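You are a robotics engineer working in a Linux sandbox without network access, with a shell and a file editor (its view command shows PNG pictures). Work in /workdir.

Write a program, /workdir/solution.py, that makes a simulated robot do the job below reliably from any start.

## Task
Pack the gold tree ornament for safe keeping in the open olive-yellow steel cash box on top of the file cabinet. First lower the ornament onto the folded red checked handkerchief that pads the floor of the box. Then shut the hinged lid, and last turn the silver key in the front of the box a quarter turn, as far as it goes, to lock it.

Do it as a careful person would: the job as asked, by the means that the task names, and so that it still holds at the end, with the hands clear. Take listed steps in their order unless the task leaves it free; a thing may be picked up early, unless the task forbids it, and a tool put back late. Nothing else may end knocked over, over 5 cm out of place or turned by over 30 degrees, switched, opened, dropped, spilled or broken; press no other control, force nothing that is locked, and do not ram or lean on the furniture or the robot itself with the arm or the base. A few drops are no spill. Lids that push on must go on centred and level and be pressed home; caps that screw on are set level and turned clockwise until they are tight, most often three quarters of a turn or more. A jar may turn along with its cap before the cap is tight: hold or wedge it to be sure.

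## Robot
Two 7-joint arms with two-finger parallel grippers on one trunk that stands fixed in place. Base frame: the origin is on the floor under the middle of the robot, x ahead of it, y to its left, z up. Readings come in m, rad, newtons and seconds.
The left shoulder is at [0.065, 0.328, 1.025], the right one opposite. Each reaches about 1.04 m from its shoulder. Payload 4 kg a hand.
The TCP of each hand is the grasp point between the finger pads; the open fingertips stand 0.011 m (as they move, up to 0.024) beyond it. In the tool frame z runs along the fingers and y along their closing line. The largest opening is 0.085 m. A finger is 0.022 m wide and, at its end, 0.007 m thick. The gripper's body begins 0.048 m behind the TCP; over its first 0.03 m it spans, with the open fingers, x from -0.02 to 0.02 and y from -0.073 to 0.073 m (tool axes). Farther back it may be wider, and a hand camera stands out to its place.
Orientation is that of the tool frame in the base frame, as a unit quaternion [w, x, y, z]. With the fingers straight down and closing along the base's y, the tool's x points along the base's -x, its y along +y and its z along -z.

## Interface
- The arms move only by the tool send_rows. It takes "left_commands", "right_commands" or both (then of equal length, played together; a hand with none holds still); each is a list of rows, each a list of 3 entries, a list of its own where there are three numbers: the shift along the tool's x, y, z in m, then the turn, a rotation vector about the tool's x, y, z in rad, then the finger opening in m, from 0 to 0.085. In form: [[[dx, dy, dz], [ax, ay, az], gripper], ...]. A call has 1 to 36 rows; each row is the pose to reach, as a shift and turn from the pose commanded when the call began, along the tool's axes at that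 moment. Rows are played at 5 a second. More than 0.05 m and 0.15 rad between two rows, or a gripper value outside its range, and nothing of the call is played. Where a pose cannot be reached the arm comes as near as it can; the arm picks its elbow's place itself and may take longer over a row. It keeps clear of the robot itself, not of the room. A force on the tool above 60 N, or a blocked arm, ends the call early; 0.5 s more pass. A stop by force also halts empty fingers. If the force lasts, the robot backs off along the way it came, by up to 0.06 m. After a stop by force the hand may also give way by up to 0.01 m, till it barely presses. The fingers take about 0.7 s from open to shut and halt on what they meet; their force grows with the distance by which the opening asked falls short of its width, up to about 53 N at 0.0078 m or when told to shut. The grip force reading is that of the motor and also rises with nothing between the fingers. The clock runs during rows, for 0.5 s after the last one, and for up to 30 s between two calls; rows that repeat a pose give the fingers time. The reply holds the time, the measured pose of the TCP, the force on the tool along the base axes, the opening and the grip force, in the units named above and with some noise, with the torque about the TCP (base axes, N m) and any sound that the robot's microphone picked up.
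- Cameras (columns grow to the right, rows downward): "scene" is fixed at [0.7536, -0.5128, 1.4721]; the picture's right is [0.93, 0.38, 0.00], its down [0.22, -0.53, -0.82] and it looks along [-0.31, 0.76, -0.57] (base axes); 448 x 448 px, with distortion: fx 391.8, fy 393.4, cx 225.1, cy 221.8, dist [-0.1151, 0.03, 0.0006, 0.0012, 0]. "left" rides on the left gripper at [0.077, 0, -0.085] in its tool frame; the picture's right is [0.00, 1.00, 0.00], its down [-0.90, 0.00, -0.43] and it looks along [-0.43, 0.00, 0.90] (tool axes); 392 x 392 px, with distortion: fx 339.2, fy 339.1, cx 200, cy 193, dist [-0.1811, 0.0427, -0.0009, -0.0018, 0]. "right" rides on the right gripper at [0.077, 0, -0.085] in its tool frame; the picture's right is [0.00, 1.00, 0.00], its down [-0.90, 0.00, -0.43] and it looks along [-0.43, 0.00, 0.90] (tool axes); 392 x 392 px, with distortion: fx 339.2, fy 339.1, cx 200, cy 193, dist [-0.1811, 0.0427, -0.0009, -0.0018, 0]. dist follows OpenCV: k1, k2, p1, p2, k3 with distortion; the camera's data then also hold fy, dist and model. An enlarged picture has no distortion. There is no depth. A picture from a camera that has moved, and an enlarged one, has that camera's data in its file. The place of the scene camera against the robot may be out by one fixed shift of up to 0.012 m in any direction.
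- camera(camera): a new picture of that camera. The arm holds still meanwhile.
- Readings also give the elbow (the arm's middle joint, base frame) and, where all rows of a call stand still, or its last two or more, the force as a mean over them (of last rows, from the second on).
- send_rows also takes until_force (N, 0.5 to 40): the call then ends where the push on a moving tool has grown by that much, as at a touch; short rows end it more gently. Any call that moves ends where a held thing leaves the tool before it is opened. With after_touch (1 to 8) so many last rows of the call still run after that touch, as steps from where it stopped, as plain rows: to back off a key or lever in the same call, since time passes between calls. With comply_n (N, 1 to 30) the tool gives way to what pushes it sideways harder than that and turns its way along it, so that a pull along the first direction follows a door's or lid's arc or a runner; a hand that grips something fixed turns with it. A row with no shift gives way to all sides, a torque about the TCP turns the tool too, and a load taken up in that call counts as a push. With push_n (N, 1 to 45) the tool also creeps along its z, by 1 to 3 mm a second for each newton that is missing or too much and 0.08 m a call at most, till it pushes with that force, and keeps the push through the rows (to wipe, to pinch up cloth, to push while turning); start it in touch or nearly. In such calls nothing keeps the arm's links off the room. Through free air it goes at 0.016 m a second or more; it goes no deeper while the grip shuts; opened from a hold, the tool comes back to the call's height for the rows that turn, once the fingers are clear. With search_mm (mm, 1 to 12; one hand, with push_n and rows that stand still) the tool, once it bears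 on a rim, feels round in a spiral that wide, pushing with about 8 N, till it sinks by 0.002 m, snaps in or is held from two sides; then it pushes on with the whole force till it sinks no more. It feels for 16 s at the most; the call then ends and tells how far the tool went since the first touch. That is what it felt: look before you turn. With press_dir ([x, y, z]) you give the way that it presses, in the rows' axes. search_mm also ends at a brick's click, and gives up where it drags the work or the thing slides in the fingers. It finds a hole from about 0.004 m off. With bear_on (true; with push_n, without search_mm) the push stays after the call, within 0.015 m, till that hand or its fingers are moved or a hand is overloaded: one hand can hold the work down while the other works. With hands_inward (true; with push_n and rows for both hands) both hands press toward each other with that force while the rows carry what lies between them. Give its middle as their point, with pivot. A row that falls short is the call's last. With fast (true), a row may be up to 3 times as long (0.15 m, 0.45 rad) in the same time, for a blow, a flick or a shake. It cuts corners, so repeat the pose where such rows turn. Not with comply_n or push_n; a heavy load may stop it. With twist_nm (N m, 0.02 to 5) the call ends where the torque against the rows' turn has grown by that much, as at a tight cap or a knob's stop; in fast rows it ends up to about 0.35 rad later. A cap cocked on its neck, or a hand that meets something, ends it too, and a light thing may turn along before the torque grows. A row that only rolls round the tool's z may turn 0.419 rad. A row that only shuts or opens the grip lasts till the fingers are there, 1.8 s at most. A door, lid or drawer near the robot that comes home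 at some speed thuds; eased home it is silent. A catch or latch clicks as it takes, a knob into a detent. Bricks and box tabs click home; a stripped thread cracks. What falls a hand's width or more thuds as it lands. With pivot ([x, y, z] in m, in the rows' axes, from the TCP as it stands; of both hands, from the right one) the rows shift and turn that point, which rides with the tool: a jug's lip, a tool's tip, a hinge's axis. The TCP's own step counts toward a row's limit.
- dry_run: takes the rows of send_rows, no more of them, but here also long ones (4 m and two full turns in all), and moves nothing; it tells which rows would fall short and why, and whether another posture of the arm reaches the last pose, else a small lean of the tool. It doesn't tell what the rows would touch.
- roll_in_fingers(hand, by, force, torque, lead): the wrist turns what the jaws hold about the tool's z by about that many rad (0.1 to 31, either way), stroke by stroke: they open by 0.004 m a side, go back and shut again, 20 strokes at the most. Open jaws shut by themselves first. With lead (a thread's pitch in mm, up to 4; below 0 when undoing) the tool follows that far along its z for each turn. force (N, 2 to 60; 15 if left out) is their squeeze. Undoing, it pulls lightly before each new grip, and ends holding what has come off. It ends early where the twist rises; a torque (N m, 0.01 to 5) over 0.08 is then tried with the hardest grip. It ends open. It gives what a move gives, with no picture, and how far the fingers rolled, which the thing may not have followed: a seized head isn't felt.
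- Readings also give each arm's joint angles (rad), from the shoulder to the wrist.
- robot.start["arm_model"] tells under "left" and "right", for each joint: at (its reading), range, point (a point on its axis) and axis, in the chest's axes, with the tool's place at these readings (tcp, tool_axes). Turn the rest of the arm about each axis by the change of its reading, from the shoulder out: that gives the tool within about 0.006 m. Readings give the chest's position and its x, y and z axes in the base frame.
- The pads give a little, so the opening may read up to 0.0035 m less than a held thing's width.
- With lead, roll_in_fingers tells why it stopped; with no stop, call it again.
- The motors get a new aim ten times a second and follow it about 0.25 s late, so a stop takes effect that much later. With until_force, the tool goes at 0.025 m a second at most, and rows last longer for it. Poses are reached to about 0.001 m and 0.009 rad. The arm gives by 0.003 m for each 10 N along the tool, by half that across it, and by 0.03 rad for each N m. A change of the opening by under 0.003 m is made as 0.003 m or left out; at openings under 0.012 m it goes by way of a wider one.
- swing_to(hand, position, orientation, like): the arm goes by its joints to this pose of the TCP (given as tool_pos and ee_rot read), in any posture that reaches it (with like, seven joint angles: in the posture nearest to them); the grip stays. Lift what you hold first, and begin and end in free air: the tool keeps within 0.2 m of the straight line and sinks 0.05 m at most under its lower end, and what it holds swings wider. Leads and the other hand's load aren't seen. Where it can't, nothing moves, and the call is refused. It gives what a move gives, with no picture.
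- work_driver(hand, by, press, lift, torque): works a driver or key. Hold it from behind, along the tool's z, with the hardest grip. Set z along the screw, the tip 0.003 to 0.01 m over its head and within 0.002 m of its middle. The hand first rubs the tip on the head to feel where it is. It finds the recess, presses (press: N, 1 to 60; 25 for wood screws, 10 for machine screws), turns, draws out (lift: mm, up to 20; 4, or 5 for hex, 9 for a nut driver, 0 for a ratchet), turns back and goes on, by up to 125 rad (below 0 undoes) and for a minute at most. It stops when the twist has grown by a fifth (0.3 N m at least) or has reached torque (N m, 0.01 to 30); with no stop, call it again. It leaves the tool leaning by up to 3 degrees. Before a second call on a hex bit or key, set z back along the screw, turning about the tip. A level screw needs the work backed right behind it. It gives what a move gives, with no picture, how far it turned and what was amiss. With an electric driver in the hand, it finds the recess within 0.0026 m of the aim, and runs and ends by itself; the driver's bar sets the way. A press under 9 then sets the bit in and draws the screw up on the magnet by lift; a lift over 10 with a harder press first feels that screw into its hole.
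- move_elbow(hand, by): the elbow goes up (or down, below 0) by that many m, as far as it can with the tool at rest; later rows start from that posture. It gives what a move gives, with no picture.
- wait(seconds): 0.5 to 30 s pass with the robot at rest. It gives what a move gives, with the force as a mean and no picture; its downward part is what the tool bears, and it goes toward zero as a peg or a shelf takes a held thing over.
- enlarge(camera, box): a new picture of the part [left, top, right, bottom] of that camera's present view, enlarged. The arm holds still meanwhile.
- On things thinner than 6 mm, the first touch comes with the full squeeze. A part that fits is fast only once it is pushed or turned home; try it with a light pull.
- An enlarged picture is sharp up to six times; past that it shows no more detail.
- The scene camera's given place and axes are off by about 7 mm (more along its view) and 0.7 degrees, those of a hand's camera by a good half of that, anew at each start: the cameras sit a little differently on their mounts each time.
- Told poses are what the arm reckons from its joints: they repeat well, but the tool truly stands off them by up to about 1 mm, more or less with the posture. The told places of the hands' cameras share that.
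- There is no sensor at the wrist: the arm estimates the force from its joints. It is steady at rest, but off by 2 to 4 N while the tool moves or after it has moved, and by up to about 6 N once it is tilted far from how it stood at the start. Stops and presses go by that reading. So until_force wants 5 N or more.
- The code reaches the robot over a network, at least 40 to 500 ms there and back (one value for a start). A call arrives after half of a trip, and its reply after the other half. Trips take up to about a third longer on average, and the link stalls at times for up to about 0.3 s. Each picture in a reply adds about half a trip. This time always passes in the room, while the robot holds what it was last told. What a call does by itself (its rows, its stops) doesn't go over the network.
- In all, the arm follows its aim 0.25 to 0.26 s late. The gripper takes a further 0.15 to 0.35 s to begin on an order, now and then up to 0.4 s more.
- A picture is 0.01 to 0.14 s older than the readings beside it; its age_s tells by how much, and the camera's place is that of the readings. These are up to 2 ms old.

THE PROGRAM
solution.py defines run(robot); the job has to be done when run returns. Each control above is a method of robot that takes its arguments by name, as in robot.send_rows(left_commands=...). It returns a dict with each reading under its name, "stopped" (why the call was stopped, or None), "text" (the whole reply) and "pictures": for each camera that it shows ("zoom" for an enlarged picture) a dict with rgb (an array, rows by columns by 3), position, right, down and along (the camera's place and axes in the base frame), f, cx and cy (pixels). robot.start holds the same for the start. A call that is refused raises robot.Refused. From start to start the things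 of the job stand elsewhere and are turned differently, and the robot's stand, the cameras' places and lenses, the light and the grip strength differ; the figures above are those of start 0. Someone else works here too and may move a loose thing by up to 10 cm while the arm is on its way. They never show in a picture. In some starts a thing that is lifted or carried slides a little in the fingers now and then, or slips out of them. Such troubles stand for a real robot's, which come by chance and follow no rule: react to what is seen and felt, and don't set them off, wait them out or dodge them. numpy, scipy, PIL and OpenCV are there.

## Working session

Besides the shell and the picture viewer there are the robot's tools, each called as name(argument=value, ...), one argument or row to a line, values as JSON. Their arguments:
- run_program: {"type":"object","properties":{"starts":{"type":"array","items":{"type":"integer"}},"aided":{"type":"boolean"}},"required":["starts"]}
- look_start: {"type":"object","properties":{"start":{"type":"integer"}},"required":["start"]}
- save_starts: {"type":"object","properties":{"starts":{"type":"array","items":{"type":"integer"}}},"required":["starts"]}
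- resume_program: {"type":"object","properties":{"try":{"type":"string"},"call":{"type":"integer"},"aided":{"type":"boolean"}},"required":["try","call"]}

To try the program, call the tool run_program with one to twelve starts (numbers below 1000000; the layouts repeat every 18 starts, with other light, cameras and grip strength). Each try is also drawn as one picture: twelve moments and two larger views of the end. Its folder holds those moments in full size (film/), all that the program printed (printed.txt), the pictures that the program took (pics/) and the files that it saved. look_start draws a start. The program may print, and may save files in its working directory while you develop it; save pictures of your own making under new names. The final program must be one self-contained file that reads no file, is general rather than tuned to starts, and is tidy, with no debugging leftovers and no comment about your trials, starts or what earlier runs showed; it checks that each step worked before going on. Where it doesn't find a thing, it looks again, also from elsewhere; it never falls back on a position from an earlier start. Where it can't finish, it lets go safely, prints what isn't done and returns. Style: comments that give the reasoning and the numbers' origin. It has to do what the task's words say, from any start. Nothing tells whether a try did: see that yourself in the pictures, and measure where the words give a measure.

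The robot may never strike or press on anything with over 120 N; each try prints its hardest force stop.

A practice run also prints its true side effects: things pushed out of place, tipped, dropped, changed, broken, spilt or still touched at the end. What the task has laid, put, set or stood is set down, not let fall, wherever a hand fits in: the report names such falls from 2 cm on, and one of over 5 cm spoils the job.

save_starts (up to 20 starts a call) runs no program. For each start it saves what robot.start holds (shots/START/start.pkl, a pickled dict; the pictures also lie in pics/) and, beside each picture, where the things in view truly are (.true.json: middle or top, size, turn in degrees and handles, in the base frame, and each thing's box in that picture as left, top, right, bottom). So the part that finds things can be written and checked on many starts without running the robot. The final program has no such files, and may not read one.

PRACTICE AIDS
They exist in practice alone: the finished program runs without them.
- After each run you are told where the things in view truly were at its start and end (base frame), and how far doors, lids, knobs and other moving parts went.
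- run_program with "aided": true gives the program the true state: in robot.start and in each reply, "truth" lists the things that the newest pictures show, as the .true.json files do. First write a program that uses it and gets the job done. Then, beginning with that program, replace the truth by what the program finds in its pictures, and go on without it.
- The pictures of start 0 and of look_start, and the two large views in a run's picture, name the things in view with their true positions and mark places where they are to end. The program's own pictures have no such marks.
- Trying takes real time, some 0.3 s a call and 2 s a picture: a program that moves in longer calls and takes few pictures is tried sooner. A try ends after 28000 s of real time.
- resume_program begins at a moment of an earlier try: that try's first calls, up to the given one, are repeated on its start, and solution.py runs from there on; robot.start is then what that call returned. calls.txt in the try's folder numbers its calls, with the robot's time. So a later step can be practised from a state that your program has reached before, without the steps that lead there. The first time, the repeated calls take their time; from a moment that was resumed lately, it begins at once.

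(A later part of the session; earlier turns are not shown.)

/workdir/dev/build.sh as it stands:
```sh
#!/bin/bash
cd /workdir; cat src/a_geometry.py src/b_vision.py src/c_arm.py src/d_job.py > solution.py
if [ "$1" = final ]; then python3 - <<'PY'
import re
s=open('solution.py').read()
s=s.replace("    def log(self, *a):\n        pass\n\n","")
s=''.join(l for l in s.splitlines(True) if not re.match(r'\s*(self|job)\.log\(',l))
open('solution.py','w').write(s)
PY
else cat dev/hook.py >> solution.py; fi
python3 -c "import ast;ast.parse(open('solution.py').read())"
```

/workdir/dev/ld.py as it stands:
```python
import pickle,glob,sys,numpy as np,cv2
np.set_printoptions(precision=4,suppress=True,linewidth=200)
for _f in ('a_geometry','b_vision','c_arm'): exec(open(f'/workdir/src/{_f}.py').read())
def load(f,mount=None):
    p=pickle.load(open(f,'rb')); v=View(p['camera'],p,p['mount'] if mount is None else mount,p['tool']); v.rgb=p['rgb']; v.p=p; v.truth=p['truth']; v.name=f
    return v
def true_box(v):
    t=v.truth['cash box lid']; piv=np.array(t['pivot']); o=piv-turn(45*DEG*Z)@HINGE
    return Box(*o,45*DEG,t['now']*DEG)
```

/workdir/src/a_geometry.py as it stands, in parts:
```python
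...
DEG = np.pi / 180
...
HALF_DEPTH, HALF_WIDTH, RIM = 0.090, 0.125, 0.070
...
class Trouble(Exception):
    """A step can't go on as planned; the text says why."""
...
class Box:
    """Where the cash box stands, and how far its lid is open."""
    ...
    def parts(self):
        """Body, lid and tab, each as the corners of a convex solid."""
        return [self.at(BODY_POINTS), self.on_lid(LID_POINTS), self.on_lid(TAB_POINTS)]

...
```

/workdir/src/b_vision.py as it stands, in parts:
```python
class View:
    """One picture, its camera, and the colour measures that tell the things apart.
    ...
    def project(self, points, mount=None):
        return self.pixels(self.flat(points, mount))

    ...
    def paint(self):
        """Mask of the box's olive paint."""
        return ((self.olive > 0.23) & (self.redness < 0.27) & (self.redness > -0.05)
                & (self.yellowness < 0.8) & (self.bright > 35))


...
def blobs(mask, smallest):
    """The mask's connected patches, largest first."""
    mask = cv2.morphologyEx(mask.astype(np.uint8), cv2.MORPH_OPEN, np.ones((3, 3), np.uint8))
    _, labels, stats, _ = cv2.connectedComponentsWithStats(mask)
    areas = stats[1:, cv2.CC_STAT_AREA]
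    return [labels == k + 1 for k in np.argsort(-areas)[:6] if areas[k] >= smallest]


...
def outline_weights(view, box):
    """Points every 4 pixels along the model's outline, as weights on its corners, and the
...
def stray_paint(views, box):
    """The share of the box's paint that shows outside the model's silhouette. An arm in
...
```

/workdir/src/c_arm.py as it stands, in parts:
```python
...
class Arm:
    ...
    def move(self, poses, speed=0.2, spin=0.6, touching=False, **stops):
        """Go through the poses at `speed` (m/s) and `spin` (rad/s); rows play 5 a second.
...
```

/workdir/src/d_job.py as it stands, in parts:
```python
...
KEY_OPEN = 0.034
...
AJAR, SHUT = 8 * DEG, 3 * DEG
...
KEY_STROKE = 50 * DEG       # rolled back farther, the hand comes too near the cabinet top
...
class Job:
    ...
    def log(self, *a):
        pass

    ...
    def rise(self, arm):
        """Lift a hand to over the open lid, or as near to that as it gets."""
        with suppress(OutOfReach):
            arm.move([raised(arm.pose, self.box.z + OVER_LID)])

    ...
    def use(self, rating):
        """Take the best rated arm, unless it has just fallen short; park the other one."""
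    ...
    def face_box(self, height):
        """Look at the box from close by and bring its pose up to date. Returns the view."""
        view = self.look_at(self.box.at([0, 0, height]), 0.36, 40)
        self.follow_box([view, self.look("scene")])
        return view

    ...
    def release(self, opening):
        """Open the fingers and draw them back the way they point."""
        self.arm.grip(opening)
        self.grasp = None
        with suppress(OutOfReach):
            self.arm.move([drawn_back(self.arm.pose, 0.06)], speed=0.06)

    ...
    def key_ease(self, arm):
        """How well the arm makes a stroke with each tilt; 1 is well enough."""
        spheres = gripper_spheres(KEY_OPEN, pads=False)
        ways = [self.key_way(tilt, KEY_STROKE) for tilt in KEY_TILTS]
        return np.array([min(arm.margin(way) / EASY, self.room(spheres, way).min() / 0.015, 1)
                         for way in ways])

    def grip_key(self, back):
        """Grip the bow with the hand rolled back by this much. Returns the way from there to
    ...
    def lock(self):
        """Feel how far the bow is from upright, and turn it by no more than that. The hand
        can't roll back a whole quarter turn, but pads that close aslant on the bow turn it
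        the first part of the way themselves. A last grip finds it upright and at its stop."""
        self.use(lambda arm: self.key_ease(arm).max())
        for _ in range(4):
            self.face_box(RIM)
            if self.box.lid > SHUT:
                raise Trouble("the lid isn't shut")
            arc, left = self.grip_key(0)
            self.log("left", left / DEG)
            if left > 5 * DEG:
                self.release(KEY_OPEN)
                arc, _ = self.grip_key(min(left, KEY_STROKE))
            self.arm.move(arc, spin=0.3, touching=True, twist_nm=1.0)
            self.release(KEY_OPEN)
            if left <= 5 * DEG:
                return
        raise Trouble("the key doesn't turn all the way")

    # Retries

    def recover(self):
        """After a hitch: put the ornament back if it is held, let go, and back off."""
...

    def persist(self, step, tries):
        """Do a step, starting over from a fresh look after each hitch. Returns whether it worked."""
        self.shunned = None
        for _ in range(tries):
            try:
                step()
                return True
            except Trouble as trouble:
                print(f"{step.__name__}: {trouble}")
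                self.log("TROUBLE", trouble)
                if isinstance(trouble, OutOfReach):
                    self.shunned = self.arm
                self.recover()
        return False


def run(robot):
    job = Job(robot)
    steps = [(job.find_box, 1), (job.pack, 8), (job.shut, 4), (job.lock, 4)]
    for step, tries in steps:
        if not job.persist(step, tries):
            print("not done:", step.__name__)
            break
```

```bash
cd /workdir && python3 - <<'PY'
s=open('src/d_job.py').read()
s=s.replace('''        self.use(lambda arm: self.key_ease(arm).max())
        for _ in range(4):
            self.face_box(RIM)
            if self.box.lid > SHUT:
                raise Trouble("the lid isn't shut")
            arc, left = self.grip_key(0)
            self.log("left", left / DEG)
            if left > 5 * DEG:
                self.release(KEY_OPEN)
                arc, _ = self.grip_key(min(left, KEY_STROKE))
            self.arm.move(arc, spin=0.3, touching=True, twist_nm=1.0)
            self.release(KEY_OPEN)
            if left <= 5 * DEG:
                return
        raise Trouble("the key doesn't turn all the way")
''','''        self.use(lambda arm: self.key_ease(arm).max())
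        upright = False
        for _ in range(5):
            self.face_box(RIM)
            if self.box.lid > SHUT:
                raise Trouble("the lid isn't shut")
            if upright:
                return
            arc, left = self.grip_key(0)
            self.log("left", left / DEG)
            upright = left < 5 * DEG    # 1.7 mm of width, more than the reading errs
            if not upright:
                self.release(KEY_OPEN)
                arc, _ = self.grip_key(min(left, KEY_STROKE))
            self.arm.move(arc, spin=0.3, touching=True, twist_nm=1.0)
            self.release(KEY_OPEN)
        raise Trouble("the key doesn't turn all the way")
''')
a=s.index("    def persist(")
s=s[:a]+'''    def persist(self, step, tries):
        """Do a step, from a fresh look after each hitch. Returns whether it worked."""
        self.shunned = None
        for _ in range(tries):
            try:
                step()
                return True
            except (Trouble, self.robot.Refused, np.linalg.LinAlgError) as trouble:
                print(f"{step.__name__}: {trouble}")
                self.log("TROUBLE", trouble)
                if isinstance(trouble, OutOfReach):
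                    self.shunned = self.arm
                self.recover()
        return False


def run(robot):
    job = Job(robot)
    # The ornament gets most tries: it may be moved and may slip, each more than once.
    steps = [(job.find_box, 1, "finding the box"), (job.pack, 8, "packing the ornament"),
             (job.shut, 4, "shutting the lid"), (job.lock, 4, "locking the box")]
    while steps and job.persist(*steps[0][:2]):
        del steps[0]
    if job.arm:
        with suppress(Trouble):
            job.rise(job.arm)
    if steps:
        print("Not done:", ", ".join(name for _, _, name in steps))
    else:
        print("Done: the ornament is packed, and the box is shut and locked.")
'''
open('src/d_job.py','w').write(s)
PY
python3 - <<'PY'
import json
for i in range(18):
    T={t['name']:t for c in ('scene','left','right') for t in json.load(open(f'/workdir/shots/{i}/pics/000_{c}.true.json'))['things']}
    k=T.get('cash box key'); print(i,k and (k['axis'],k['now'],k['shut_open']),T['cash box lid']['axis'],T['cash box lid']['now'],list(T))
PY
dev/build.sh
```

```text
0 ([0.71, 0.71, 0.0], 90.0, [0.0, 90.0]) [-0.71, 0.71, 0.0] 105.0 ['tree ornament', 'folded handkerchief', 'cash box lid', 'cash box key']
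1 ([0.71, 0.71, 0.0], 90.0, [0.0, 90.0]) [-0.71, 0.71, 0.0] 105.0 ['tree ornament', 'folded handkerchief', 'cash box lid', 'cash box key', 'cash box']
2 ([0.71, 0.71, 0.0], 90.0, [0.0, 90.0]) [-0.71, 0.71, 0.0] 105.0 ['tree ornament', 'folded handkerchief', 'cash box lid', 'cash box key', 'cash box', 'writing pad', 'clear tray']
3 ([0.71, 0.71, 0.0], 90.0, [0.0, 90.0]) [-0.71, 0.71, 0.0] 105.0 ['tree ornament', 'folded handkerchief', 'cash box lid', 'cash box key']
4 ([0.71, 0.71, 0.0], 90.0, [0.0, 90.0]) [-0.71, 0.71, 0.0] 105.0 ['tree ornament', 'folded handkerchief', 'cash box lid', 'cash box key']
5 ([0.71, 0.71, 0.0], 90.0, [0.0, 90.0]) [-0.71, 0.71, 0.0] 105.0 ['tree ornament', 'folded handkerchief', 'cash box lid', 'cash box key', 'cash box']
6 ([0.71, 0.71, 0.0], 90.0, [0.0, 90.0]) [-0.71, 0.71, 0.0] 105.0 ['tree ornament', 'folded handkerchief', 'cash box lid', 'cash box key', 'cash box']
7 ([0.71, 0.71, 0.0], 90.0, [0.0, 90.0]) [-0.71, 0.71, 0.0] 105.0 ['tree ornament', 'folded handkerchief', 'cash box lid', 'cash box key']
8 ([0.71, 0.71, 0.0], 90.0, [0.0, 90.0]) [-0.71, 0.71, 0.0] 105.0 ['tree ornament', 'folded handkerchief', 'cash box lid', 'cash box key', 'cash box']
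9 ([0.71, 0.71, 0.0], 90.0, [0.0, 90.0]) [-0.71, 0.71, 0.0] 105.0 ['tree ornament', 'folded handkerchief', 'cash box lid', 'cash box key']
10 ([0.71, 0.71, 0.0], 90.0, [0.0, 90.0]) [-0.71, 0.71, 0.0] 105.0 ['tree ornament', 'folded handkerchief', 'cash box lid', 'cash box key']
11 ([0.71, 0.71, 0.0], 90.0, [0.0, 90.0]) [-0.71, 0.71, 0.0] 105.0 ['tree ornament', 'folded handkerchief', 'cash box lid', 'cash box key']
12 ([0.71, 0.71, 0.0], 90.0, [0.0, 90.0]) [-0.71, 0.71, 0.0] 105.0 ['tree ornament', 'folded handkerchief', 'cash box lid', 'cash box key']
13 ([0.71, 0.71, 0.0], 90.0, [0.0, 90.0]) [-0.71, 0.71, 0.0] 105.0 ['tree ornament', 'folded handkerchief', 'cash box lid', 'cash box key']
14 ([0.71, 0.71, 0.0], 90.0, [0.0, 90.0]) [-0.71, 0.71, 0.0] 105.0 ['tree ornament', 'folded handkerchief', 'cash box lid', 'cash box key']
15 ([0.71, 0.71, 0.0], 90.0, [0.0, 90.0]) [-0.71, 0.71, 0.0] 105.0 ['tree ornament', 'folded handkerchief', 'cash box lid', 'cash box key', 'cash box']
16 ([0.71, 0.71, 0.0], 90.0, [0.0, 90.0]) [-0.71, 0.71, 0.0] 105.0 ['tree ornament', 'folded handkerchief', 'cash box lid', 'cash box key', 'cash box']
17 ([0.71, 0.71, 0.0], 90.0, [0.0, 90.0]) [-0.71, 0.71, 0.0] 105.0 ['tree ornament', 'folded handkerchief', 'cash box lid', 'cash box key', 'cash box']
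```

run_program(
  starts=[2,10,5,11,9,0],
  aided=true,
)

```text
start 2: the program ran to its end; ended at 212 s after 109 calls; force stops 0; side effects: none; picture: runs/016_start2/film.png
truly, at the start (base frame, m): tree ornament middle [0.684, 0.048, 0.77], turned -135.0 degrees; folded handkerchief middle [0.457, 0.118, 0.741], turned -135.0 degrees; cash box lid middle [0.553, 0.214, 0.886], turned to 105.0 degrees (shut 0.0, open 105.0); cash box key middle [0.386, 0.047, 0.778], turned to 90.0 degrees (shut 0.0, open 90.0); cash box middle [0.457, 0.118, 0.768], turned -45.0 degrees; writing pad middle [0.658, 0.003, 0.735], turned -45.0 degrees; clear tray middle [0.684, 0.048, 0.757], turned -45.0 degrees
truly, at the end (base frame, m): cash box lid middle [0.456, 0.12, 0.826], turned to -0.0 degrees (shut 0.0, open 105.0); cash box middle [0.456, 0.121, 0.768], turned -45.0 degrees; clear tray middle [0.684, 0.048, 0.757], turned -45.0 degrees; writing pad middle [0.658, 0.003, 0.735], turned -45.0 degrees
truly, parts that move: cash box lid turns from 0 (shut) to 105 (open) degrees: 105 at the start, -0 to 105 on the way, -0 at the end; cash box key turns from 0 (shut) to 90 (open) degrees: 90 at the start, 90 to 90 on the way, 90 at the end
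Done: the ornament is packed, and the box is shut and locked.

start 10: the program ran to its end; ended at 169 s after 109 calls; force stops 0; side effects: none; picture: runs/016_start10/film.png
truly, at the start (base frame, m): tree ornament middle [0.893, 0.115, 0.77], turned -135.0 degrees; folded handkerchief middle [0.667, 0.186, 0.741], turned -135.0 degrees; cash box lid middle [0.762, 0.282, 0.886], turned to 105.0 degrees (shut 0.0, open 105.0); cash box key middle [0.595, 0.114, 0.778], turned to 90.0 degrees (shut 0.0, open 90.0)
truly, at the end (base frame, m): cash box lid middle [0.666, 0.186, 0.826], turned to -0.0 degrees (shut 0.0, open 105.0); cash box key middle [0.595, 0.115, 0.778], turned to 0.0 degrees (shut 0.0, open 90.0); cash box middle [0.667, 0.187, 0.768], turned -45.0 degrees
truly, parts that move: cash box lid turns from 0 (shut) to 105 (open) degrees: 105 at the start, -0 to 105 on the way, -0 at the end; cash box key turns from 0 (shut) to 90 (open) degrees: 90 at the start, -0 to 90 on the way, 0 at the end
Done: the ornament is packed, and the box is shut and locked.

start 5: the program ran to its end; ended at 179 s after 109 calls; force stops 0; side effects: none; picture: runs/016_start5/film.png
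truly, at the start (base frame, m): tree ornament middle [0.67, 0.034, 0.77], turned -135.0 degrees; folded handkerchief middle [0.444, 0.105, 0.741], turned -135.0 degrees; cash box lid middle [0.54, 0.2, 0.886], turned to 105.0 degrees (shut 0.0, open 105.0); cash box key middle [0.372, 0.033, 0.778], turned to 90.0 degrees (shut 0.0, open 90.0); cash box middle [0.444, 0.105, 0.768], turned -45.0 degrees
truly, at the end (base frame, m): cash box lid middle [0.443, 0.106, 0.826], turned to -0.0 degrees (shut 0.0, open 105.0); cash box key middle [0.372, 0.035, 0.778], turned to 0.0 degrees (shut 0.0, open 90.0); cash box middle [0.444, 0.106, 0.768], turned -45.0 degrees; clear tray middle [0.67, 0.034, 0.757], turned -45.0 degrees; writing pad middle [0.644, -0.01, 0.735], turned -45.0 degrees
truly, parts that move: cash box lid turns from 0 (shut) to 105 (open) degrees: 105 at the start, -0 to 105 on the way, -0 at the end; cash box key turns from 0 (shut) to 90 (open) degrees: 90 at the start, -0 to 90 on the way, 0 at the end
Done: the ornament is packed, and the box is shut and locked.

start 11: the program ran to its end; ended at 240 s after 145 calls; force stops 0; side effects: none; picture: runs/016_start11/film.png
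truly, at the start (base frame, m): tree ornament middle [0.897, 0.12, 0.77], turned -135.0 degrees; folded handkerchief middle [0.671, 0.19, 0.741], turned -135.0 degrees; cash box lid middle [0.767, 0.286, 0.886], turned to 105.0 degrees (shut 0.0, open 105.0); cash box key middle [0.599, 0.119, 0.778], turned to 90.0 degrees (shut 0.0, open 90.0)
truly, at the end (base frame, m): cash box lid middle [0.672, 0.188, 0.826], turned to -0.0 degrees (shut 0.0, open 105.0); cash box key middle [0.602, 0.117, 0.778], turned to 0.0 degrees (shut 0.0, open 90.0); cash box middle [0.672, 0.189, 0.768], turned -44.0 degrees
truly, parts that move: cash box lid turns from 0 (shut) to 105 (open) degrees: 105 at the start, 0 to 105 on the way, -0 at the end; cash box key turns from 0 (shut) to 90 (open) degrees: 90 at the start, -0 to 90 on the way, 0 at the end
pack: the ornament has moved
pack: stopped in row 6 (left hand): the held thing left the tool
Done: the ornament is packed, and the box is shut and locked.

start 9: the program ran to its end; ended at 511 s after 305 calls; force stops 0; side effects: none; picture: runs/016_start9/film.png
truly, at the start (base frame, m): tree ornament middle [0.716, 0.009, 0.77], turned -135.0 degrees; folded handkerchief middle [0.49, 0.08, 0.741], turned -135.0 degrees; cash box lid middle [0.586, 0.176, 0.886], turned to 105.0 degrees (shut 0.0, open 105.0); cash box key middle [0.418, 0.008, 0.778], turned to 90.0 degrees (shut 0.0, open 90.0)
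truly, at the end (base frame, m): tree ornament middle [0.719, 0.013, 0.77], turned -133.0 degrees; folded handkerchief middle [0.49, 0.08, 0.741], turned -135.0 degrees; cash box lid middle [0.586, 0.176, 0.886], turned to 105.0 degrees (shut 0.0, open 105.0); cash box key middle [0.418, 0.008, 0.778], turned to 90.0 degrees (shut 0.0, open 90.0); clear tray middle [0.717, 0.008, 0.757], turned -45.0 degrees; writing pad middle [0.691, -0.036, 0.735], turned -45.0 degrees; cash box middle [0.49, 0.08, 0.768], turned -45.0 degrees
truly, parts that move: cash box lid turns from 0 (shut) to 105 (open) degrees: 105 at the start, 105 to 105 on the way, 105 at the end; cash box key turns from 0 (shut) to 90 (open) degrees: 90 at the start, 90 to 90 on the way, 90 at the end
pack: the box isn't where it was
pack: the box isn't where it was
pack: the box isn't where it was
pack: the box isn't where it was
pack: the box isn't where it was
pack: the box isn't where it was
pack: the box isn't where it was
pack: the box isn't where it was
Not done: packing the ornament, shutting the lid, locking the box

start 0: the program ran to its end; ended at 271 s after 146 calls; force stops 0; side effects: none; picture: runs/016_start0/film.png
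truly, at the start (base frame, m): tree ornament middle [0.819, 0.112, 0.77], turned -135.0 degrees; folded handkerchief middle [0.593, 0.182, 0.741], turned -135.0 degrees; cash box lid middle [0.688, 0.278, 0.886], turned to 105.0 degrees (shut 0.0, open 105.0); cash box key middle [0.521, 0.111, 0.778], turned to 90.0 degrees (shut 0.0, open 90.0)
truly, at the end (base frame, m): cash box lid middle [0.594, 0.185, 0.826], turned to -0.0 degrees (shut 0.0, open 105.0); cash box key middle [0.524, 0.114, 0.778], turned to 0.0 degrees (shut 0.0, open 90.0); cash box middle [0.595, 0.186, 0.768], turned -44.0 degrees
truly, parts that move: cash box lid turns from 0 (shut) to 105 (open) degrees: 105 at the start, -0 to 105 on the way, -0 at the end; cash box key turns from 0 (shut) to 90 (open) degrees: 90 at the start, -0 to 90 on the way, 0 at the end
pack: the ornament has moved
Done: the ornament is packed, and the box is shut and locked.
```

```bash
cd /workdir && tail -45 runs/016_start2/log.txt | cut -c1-240
```

```text
   pic 26_right
   pic 27_scene
shares (0.903 0.777 0.856 0.689) 0.000
survey [-0.0007 -0.0023 -0.0050 0.0055 -0.0063 -0.0004] ERR hinge [-1.8, 1.5, 1.3] yaw -0.02 lid -0.05
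   send_ r t151 F [0.0, 0.1, -0.6] T [0.09, -0.08, 0.09] w 0.0851 0 q [0.8,0.3,-0.0,1.5,0.0,0.9,0.0] ez 1.42
   pic 28_right
   pic 29_scene
shares (0.848 0.739) 0.000
refit ERR hinge [-1.7, 1.7, 1.2] yaw 0.12 lid 0.39
key plans [0.2121 0.3971 0.0578 0.4927 -2.857 0.2742]
   send_ r t155 F [-1.3, 0.6, -1.1] T [-0.09, -0.4, 0.12] w 0.0344 0 q [1.1,0.5,0.2,2.4,0.1,-0.4,-0.2] ez 1.40
   send_ r t159 F [-1.4, -0.2, 0.2] T [-0.19, -0.11, -0.04] w 0.0344 0 q [1.0,0.7,0.2,2.3,0.0,-0.5,-0.2] ez 1.35
   send_ r t161 F [0.7, -1.0, -0.4] T [-0.08, -0.27, -0.13] w 0.0218 46 q [1.0,0.7,0.2,2.3,0.1,-0.5,-0.2] ez 1.36
      TRUE ball [0.456,0.118,0.775] tilt 0 hinge [0.519,0.183,0.803] [-0.71,0.71] lid -0.0 key 90.0
left 81.679
   send_ r t164 F [-0.6, 0.7, -1.5] T [-0.15, -0.21, -0.08] w 0.0344 0 q [1.0,0.7,0.2,2.3,0.1,-0.5,-0.2] ez 1.36
   send_ r t166 F [-0.2, 1.5, -2.9] T [-0.19, -0.19, -0.02] w 0.0344 0 q [1.1,0.5,0.2,2.4,0.0,-0.4,-0.2] ez 1.40
key plans [0.2121 0.3971 0.0578 0.4927 -2.857 0.2742]
   send_ r t169 F [0.8, 1.7, -1.2] T [-0.35, 0.13, 0.22] w 0.0344 0 q [-0.4,1.1,-0.8,2.2,1.6,-0.4,-1.2] ez 1.23
   send_ r t173 F [0.1, 0.1, -1.4] T [-0.11, 0.1, 0.29] w 0.0344 0 q [-0.2,1.2,-0.7,2.2,1.3,-0.4,-0.9] ez 1.20
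   send_ r t176 F [-2.2, -1.4, -1.3] T [-0.54, 0.21, 0.47] w 0.0030 41 q [-0.2,1.1,-0.7,2.2,1.3,-0.4,-0.8] ez 1.20
      TRUE ball [0.456,0.118,0.775] tilt 0 hinge [0.52,0.183,0.803] [-0.7,0.71] lid -0.0 key 90.0
   send_ r t181 F [-0.1, -1.3, -1.0] T [0.04, 0.31, -0.01] w 0.0033 41 q [1.1,0.7,0.2,2.3,-0.0,-0.4,-0.1] ez 1.36 heard: click
      TRUE ball [0.456,0.118,0.775] tilt 0 hinge [0.52,0.184,0.803] [-0.7,0.71] lid -0.0 key 90.0
   send_ r t184 F [0.8, -0.2, -1.3] T [-0.02, -0.22, 0.22] w 0.0340 0 q [1.1,0.7,0.2,2.3,-0.0,-0.4,-0.1] ez 1.35
   send_ r t186 F [1.6, 0.9, -1.3] T [-0.22, 0.08, 0.1] w 0.0340 0 q [1.1,0.5,0.2,2.4,-0.1,-0.3,-0.1] ez 1.40
   send_ r t189 F [-0.4, 0.4, -3.1] T [0.03, -0.16, 0.22] w 0.0851 0 q [1.0,0.3,0.2,1.5,-0.1,0.9,0.1] ez 1.42
   pic 30_right
   pic 31_scene
shares (0.832 0.692) 0.000
refit ERR hinge [-1.1, 0.7, 1.2] yaw -0.07 lid 0.31
key plans [0.2214 0.4061 0.0674 0.4904 -2.857 0.2723]
   send_ r t193 F [0.4, 0.7, -0.5] T [-0.15, -0.12, 0.03] w 0.0340 0 q [1.0,0.5,0.1,2.4,-0.1,-0.4,-0.0] ez 1.40
   send_ r t196 F [-0.3, -0.2, -1.6] T [0.11, -0.22, 0.31] w 0.0340 0 q [1.0,0.7,0.1,2.3,-0.1,-0.5,-0.1] ez 1.36
   send_ r t199 F [-0.9, -1.8, -1.8] T [0.24, -0.55, -0.04] w 0.0030 41 q [1.0,0.7,0.1,2.3,-0.1,-0.4,-0.1] ez 1.36
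left 0.000
   send_ r t202 F [1.5, -2.4, -0.4] T [-0.09, 0.49, -0.08] w 0.0033 42 q [1.0,0.7,0.1,2.3,-0.1,-0.4,-0.0] ez 1.36
   send_ r t204 F [0.1, 1.6, -1.4] T [-0.34, -0.2, 0.07] w 0.0340 0 q [1.0,0.7,0.1,2.3,-0.1,-0.4,-0.0] ez 1.36
   send_ r t206 F [1.1, 1.1, -3.4] T [-0.11, -0.29, 0.17] w 0.0340 0 q [1.1,0.5,0.2,2.4,-0.2,-0.3,0.0] ez 1.40
   send_ r t209 F [-1.1, 0.2, -2.0] T [-0.15, -0.36, -0.06] w 0.0851 0 q [1.0,0.3,0.3,1.5,-0.1,0.9,0.1] ez 1.42
   pic 32_right
   pic 33_scene
shares (0.818 0.689) 0.000
refit ERR hinge [-0.8, 1.6, 1.2] yaw -0.20 lid 0.29
   send_ r t212 F [0.4, 1.6, -1.6] T [-0.25, -0.03, 0.24] w 0.0851 0 q [1.0,0.3,0.3,1.4,-0.1,1.0,0.1] ez 1.43
```

```bash
cd /workdir && head -70 runs/016_start9/log.txt | cut -c1-220
```

```text
   pic 00_scene
   pic 01_right
   pic 02_left
start (0.841 0.861 0.759) 0.000 ERR hinge [0.7, -2.9, -4.6] yaw -0.06 lid 1.80
   pic 03_scene
   send_ r t2 F [0.0, 0.0, 0.0] T [0.0, 0.01, -0.01] w 0.0851 0 q [-0.1,0.3,-0.7,1.3,0.2,1.6,2.6] ez 1.43
      TRUE ball [0.716,0.009,0.77] tilt 0 hinge [0.554,0.144,0.803] [-0.71,0.71] lid 105.0 key 90.0
   swing r t10 F [1.9, 0.8, 0.4] T [-0.02, 0.32, 0.14] w 0.0851 0 q [-0.4,-0.2,-0.0,1.6,-0.0,1.7,0.1] ez 1.44
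   send_ l t11 F [0.5, 0.7, -0.6] T [-0.16, 0.15, 0.06] w 0.0851 0 q [0.6,0.1,0.0,1.4,-0.0,1.7,2.6] ez 1.45
   swing l t20 F [1.2, -1.1, 0.5] T [0.25, 0.32, 0.12] w 0.0851 0 q [0.5,0.3,0.0,1.3,-0.0,1.3,0.0] ez 1.42
   send_ l t23 F [1.2, -1.0, 0.4] T [0.1, 0.28, 0.22] w 0.0851 0 q [0.4,0.3,0.3,1.2,-0.1,1.4,-0.8] ez 1.42
   pic 04_left
   send_ l t27 F [-0.6, -1.2, 0.6] T [0.44, 0.16, 0.08] w 0.0851 0 q [0.5,0.3,0.0,1.2,-0.0,1.3,0.0] ez 1.42
   pic 05_left
   send_ l t31 F [0.4, 0.2, 1.2] T [0.01, 0.06, 0.02] w 0.0851 0 q [0.5,0.4,-0.2,1.2,0.1,1.4,0.9] ez 1.42
   pic 06_left
   pic 07_scene
shares (0.706 0.733 0.741 0.818) 0.000
survey [0.0003 0.0007 -0.0007 -0.0051 0.0020 -0.0024] ERR hinge [-1.2, 1.8, 0.2] yaw 0.22 lid -0.24
   send_ l t36 F [0.2, 0.4, -0.1] T [-0.09, 0.22, 0.09] w 0.0851 0 q [1.2,0.6,0.8,2.0,0.1,-0.1,-0.7] ez 1.37
   pic 08_left
   send_ l t40 F [-0.2, -0.8, -0.2] T [0.14, 0.27, 0.06] w 0.0851 0 q [0.2,0.6,-0.5,1.5,0.6,0.6,0.6] ez 1.36
   pic 09_left
ball [0.7132 0.0113 0.7746] ERR [-2.8, 2.3, 4.6]
ball [0.7133 0.0098 0.7747] ERR [-2.7, 0.8, 4.7]
   pic 10_scene
shares (0.984 0.547 0.639) 0.000
refit ERR hinge [-2.0, -0.3, 0.3] yaw 0.07 lid 0.61
tray tray [0.7151 0.0109] 45
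ball [0.7140 0.0106 0.7732] ERR [-2.0, 1.6, 3.2]
plans 5 (1.000 (10 0 0 2 -16 -21)) (1.000 (10 15 0 2 -6 -11))
   send_ l t52 F [0.5, -0.6, 0.9] T [0.11, -0.03, 0.19] w 0.0724 0 q [0.4,1.0,-0.2,0.8,0.2,1.2,-0.3] ez 1.25
   pic 11_left
ball [0.7164 0.0101 0.7706] ERR [0.4, 1.1, 0.6]
   send_ l t55 F [0.7, -1.1, -1.1] T [0.19, 0.12, 0.13] w 0.0724 0 q [0.4,1.1,-0.2,0.8,0.2,1.1,-0.3] ez 1.22
   pic 12_left
ball [0.7172 0.0102 0.7732] ERR [1.2, 1.2, 3.2]
   send_ l t58 F [1.6, -0.8, -1.5] T [0.33, 0.26, -0.03] w 0.0724 0 q [0.4,1.2,-0.2,0.8,0.3,1.0,-0.3] ez 1.19
   pic 13_left
ball [0.7182 0.0100 0.7729] ERR [2.2, 1.0, 2.9]
ball [0.7164 0.0105 0.7703] ERR [0.4, 1.5, 0.3]
   send_ l t61 F [1.7, -0.7, -0.7] T [0.34, 0.27, -0.02] w 0.0612 23 q [0.4,1.2,-0.2,0.8,0.3,1.0,-0.3] ez 1.19
      TRUE ball [0.716,0.01,0.77] tilt 0 hinge [0.554,0.144,0.803] [-0.71,0.71] lid 105.0 key 90.0
   send_ l t64 F [1.4, 0.3, 0.5] T [0.05, 0.35, 0.09] w 0.0612 23 q [0.4,1.1,-0.2,0.7,0.3,1.2,-0.3] ez 1.22
      TRUE ball [0.716,0.009,0.847] tilt 0 hinge [0.554,0.144,0.803] [-0.71,0.71] lid 105.0 key 90.0
   pic 14_left
   pic 15_scene
shares (0.339 0.647) 0.046
shares (0.200 0.480) 0.047
TROUBLE the box isn't where it was
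   send_ l t67 F [-0.1, -1.2, -0.2] T [0.24, 0.14, 0.29] w 0.0612 23 q [0.4,1.2,-0.2,0.8,0.3,1.0,-0.3] ez 1.20
      TRUE ball [0.717,0.01,0.782] tilt 0 hinge [0.554,0.144,0.803] [-0.71,0.71] lid 105.0 key 90.0
   send_ l t69 F [0.1, -0.5, 0.0] T [0.15, 0.0, -0.07] w 0.0612 23 q [0.4,1.2,-0.2,0.8,0.3,1.0,-0.3] ez 1.19 stopped in row 6 (left hand): the force on the tool changed by as much as was asked; the commanded pose now li
      TRUE ball [0.717,0.01,0.77] tilt 0 hinge [0.554,0.144,0.803] [-0.71,0.71] lid 105.0 key 90.0
   send_ l t72 F [0.0, -0.7, -0.6] T [0.16, 0.04, -0.04] w 0.0735 0 q [0.4,1.2,-0.2,0.8,0.3,1.0,-0.3] ez 1.19
   send_ l t74 F [-0.2, -0.8, -0.6] T [0.3, 0.14, -0.2] w 0.0735 0 q [0.4,1.1,-0.2,0.8,0.3,1.1,-0.3] ez 1.23
   pic 16_scene
   send_ r t75 F [0.3, -0.2, 0.1] T [0.13, 0.09, 0.15] w 0.0851 0 q [-0.4,-0.2,-0.0,1.6,-0.0,1.7,0.1] ez 1.44
   swing r t76 F [0.2, -0.2, 0.1] T [0.13, 0.08, 0.14] w 0.0851 0 q [-0.4,-0.2,-0.0,1.6,-0.0,1.7,0.1] ez 1.44
   send_ l t79 F [1.1, -1.2, -0.2] T [0.37, 0.18, -0.08] w 0.0735 0 q [0.5,1.1,-0.2,0.0,0.2,1.8,-0.2] ez 1.21 left hand out of reach, approached as far as the arm can: row 7 (row 7: joint 4 at its end (1 is at the should
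   swing l t83 F [0.7, -1.0, -1.1] T [0.39, 0.05, 0.23] w 0.0735 0 q [0.5,0.3,-0.0,1.3,0.0,1.3,-0.0] ez 1.42
   send_ l t87 F [0.6, -0.7, -0.5] T [0.22, 0.11, 0.04] w 0.0851 0 q [0.4,0.3,0.2,1.2,-0.1,1.4,-0.8] ez 1.42
   pic 17_left
   send_ l t90 F [-0.6, -1.1, 0.3] T [0.33, -0.07, 0.08] w 0.0851 0 q [0.5,0.3,0.0,1.2,-0.0,1.3,0.0] ez 1.42
   pic 18_left
   send_ l t94 F [-0.4, 0.0, -0.4] T [0.05, 0.0, 0.14] w 0.0851 0 q [0.5,0.3,-0.2,1.2,0.1,1.4,0.9] ez 1.42
   pic 19_left
   pic 20_scene
shares (0.731 0.750 0.747 0.825) 0.000
survey [0.0005 0.0005 -0.0010 -0.0057 0.0018 -0.0037] ERR hinge [-1.4, 1.8, 0.4] yaw 0.30 lid -0.24
```

View /workdir/runs/016_start2/film.png

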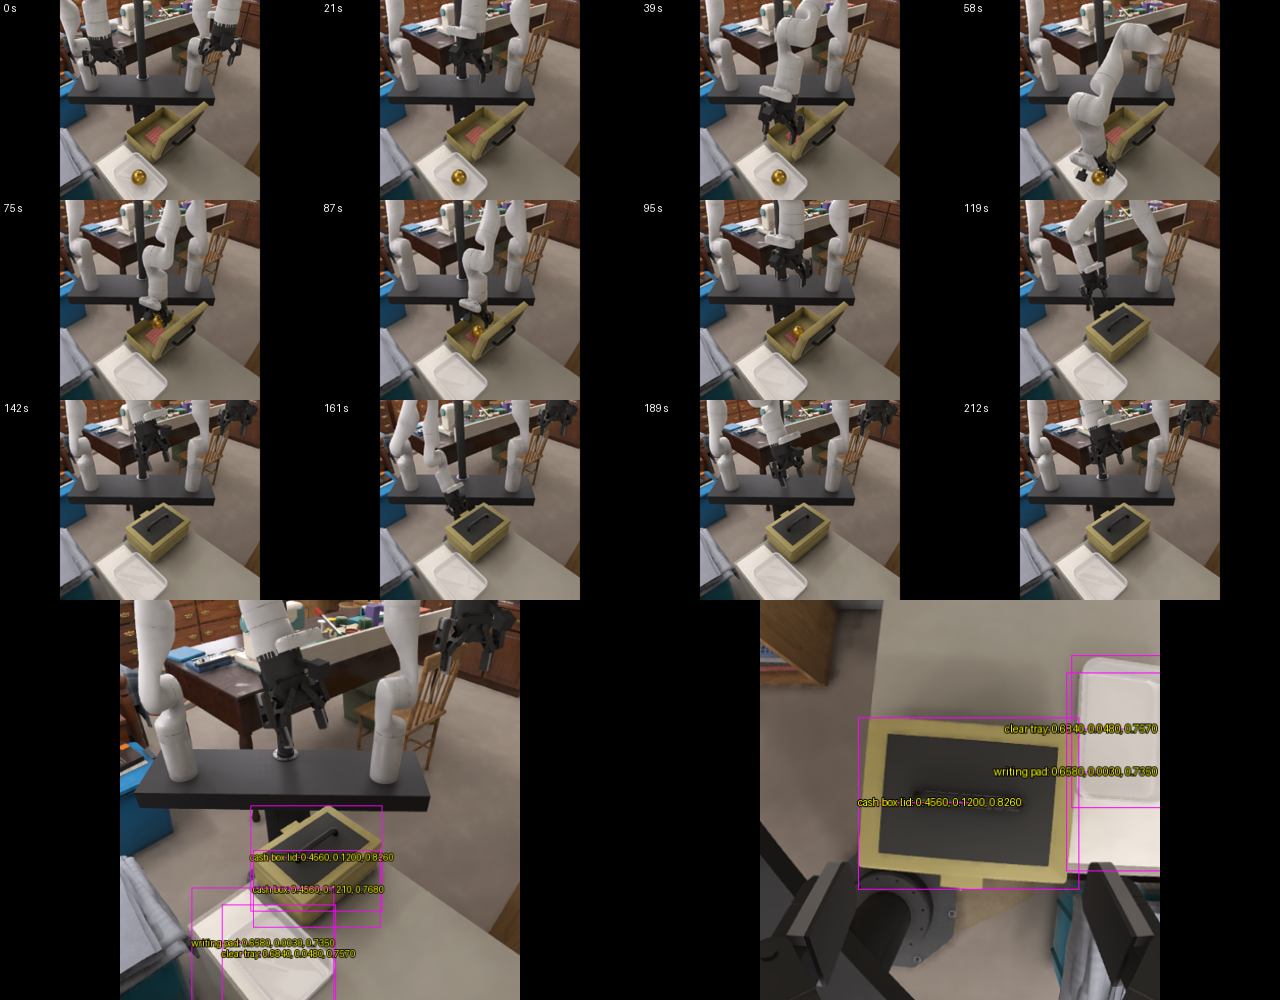

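```bash
cd /workdir && python3 dev/show.py /tmp/a.png 3 runs/016_start2/28_right.pkl runs/016_start2/32_right.pkl runs/016_start2/33_scene.pkl runs/016_start9/14_left.pkl runs/016_start9/15_scene.pkl runs/016_start9/13_left.pkl; cat dev/show.py
```

```text
exec(open('dev/ld.py').read())
from PIL import Image
out,cols=sys.argv[1],int(sys.argv[2]); ims=[]
for f in sys.argv[3:]:
    p=pickle.load(open(f,'rb')); im=cv2.resize(p['rgb'],(392,392)).copy(); cv2.putText(im,f[5:].replace('.pkl',''),(3,12),0,0.4,(255,0,255),1); ims.append(im)
while len(ims)%cols: ims.append(0*ims[0])
Image.fromarray(np.vstack([np.hstack(ims[i:i+cols]) for i in range(0,len(ims),cols)])).save(out)
```

View /tmp/a.png

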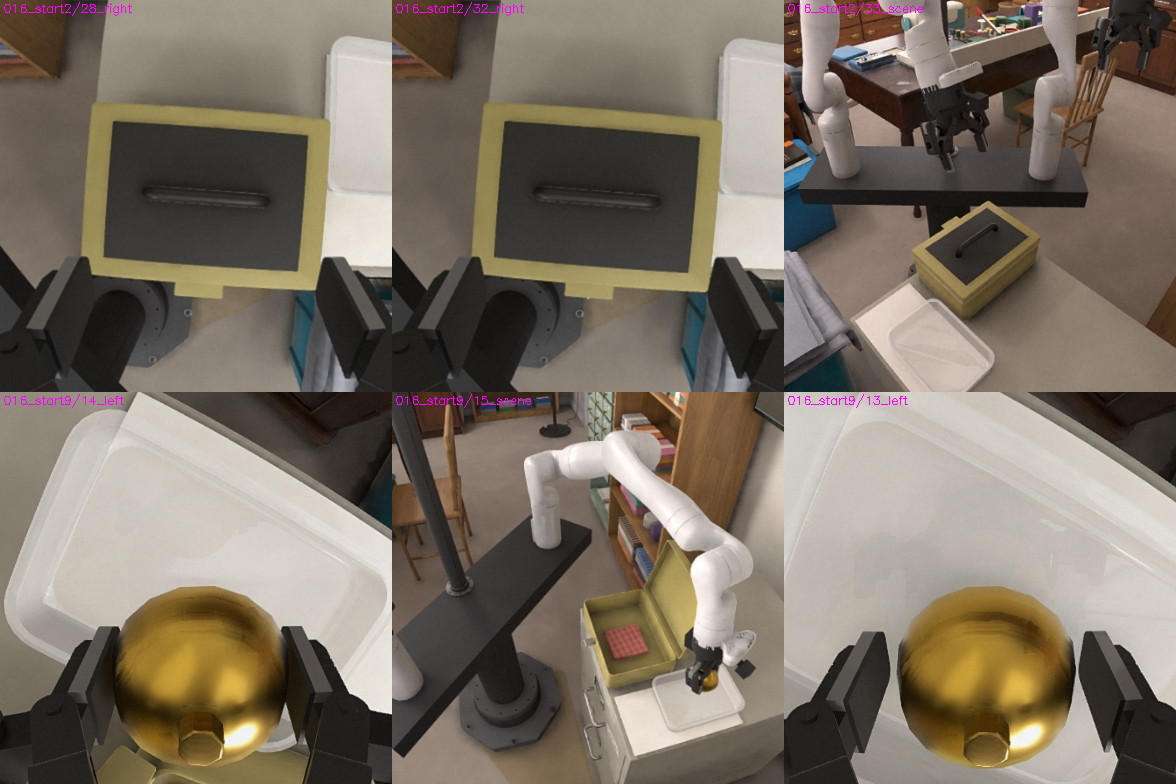

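```bash
cd /workdir && cat dev/ld.py; cat > dev/t21.py <<'E'
exec(open('dev/ld.py').read())
from PIL import Image
ims=[]
for f in sys.argv[1:]:
    p=pickle.load(open(f,'rb')); v=View(p['camera'],p,p['mount'],p['tool']); box=Box(*p['box'])
    im=p['rgb'].copy()
    for b in blobs(v.paint(),400): im[b]=(0.5*im[b]+[0,0,127]).astype(np.uint8)
    for part in box.parts():
        w,_=outline_weights(v,box)
        for q in v.project(w@np.vstack(box.parts())): cv2.circle(im,tuple(np.int32(q)),1,(255,0,0),-1)
    print(f,stray_paint([v],box)); ims.append(cv2.resize(im,(600,600)))
Image.fromarray(np.hstack(ims)).save('/tmp/a.png')
E
python3 dev/t21.py runs/016_start9/14_left.pkl runs/016_start9/15_scene.pkl; grep -h "shares" runs/016_start*/log.txt | awk '{print $NF}' | sort -n | tail -25 | tr '\n' ' '
```

```text
import pickle,glob,sys,numpy as np,cv2
np.set_printoptions(precision=4,suppress=True,linewidth=200)
for _f in ('a_geometry','b_vision','c_arm'): exec(open(f'/workdir/src/{_f}.py').read())
def load(f,mount=None):
    p=pickle.load(open(f,'rb')); v=View(p['camera'],p,p['mount'] if mount is None else mount,p['tool']); v.rgb=p['rgb']; v.p=p; v.truth=p['truth']; v.name=f
    return v
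def true_box(v):
    t=v.truth['cash box lid']; piv=np.array(t['pivot']); o=piv-turn(45*DEG*Z)@HINGE
    return Box(*o,45*DEG,t['now']*DEG)
runs/016_start9/14_left.pkl 0.07483794932233354
runs/016_start9/15_scene.pkl 0.000791765637371338
0.000 0.001 0.001 0.001 0.001 0.001 0.001 0.001 0.001 0.041 0.042 0.042 0.044 0.044 0.045 0.046 0.046 0.046 0.046 0.046 0.047 0.048 0.049 0.053 0.073 
```

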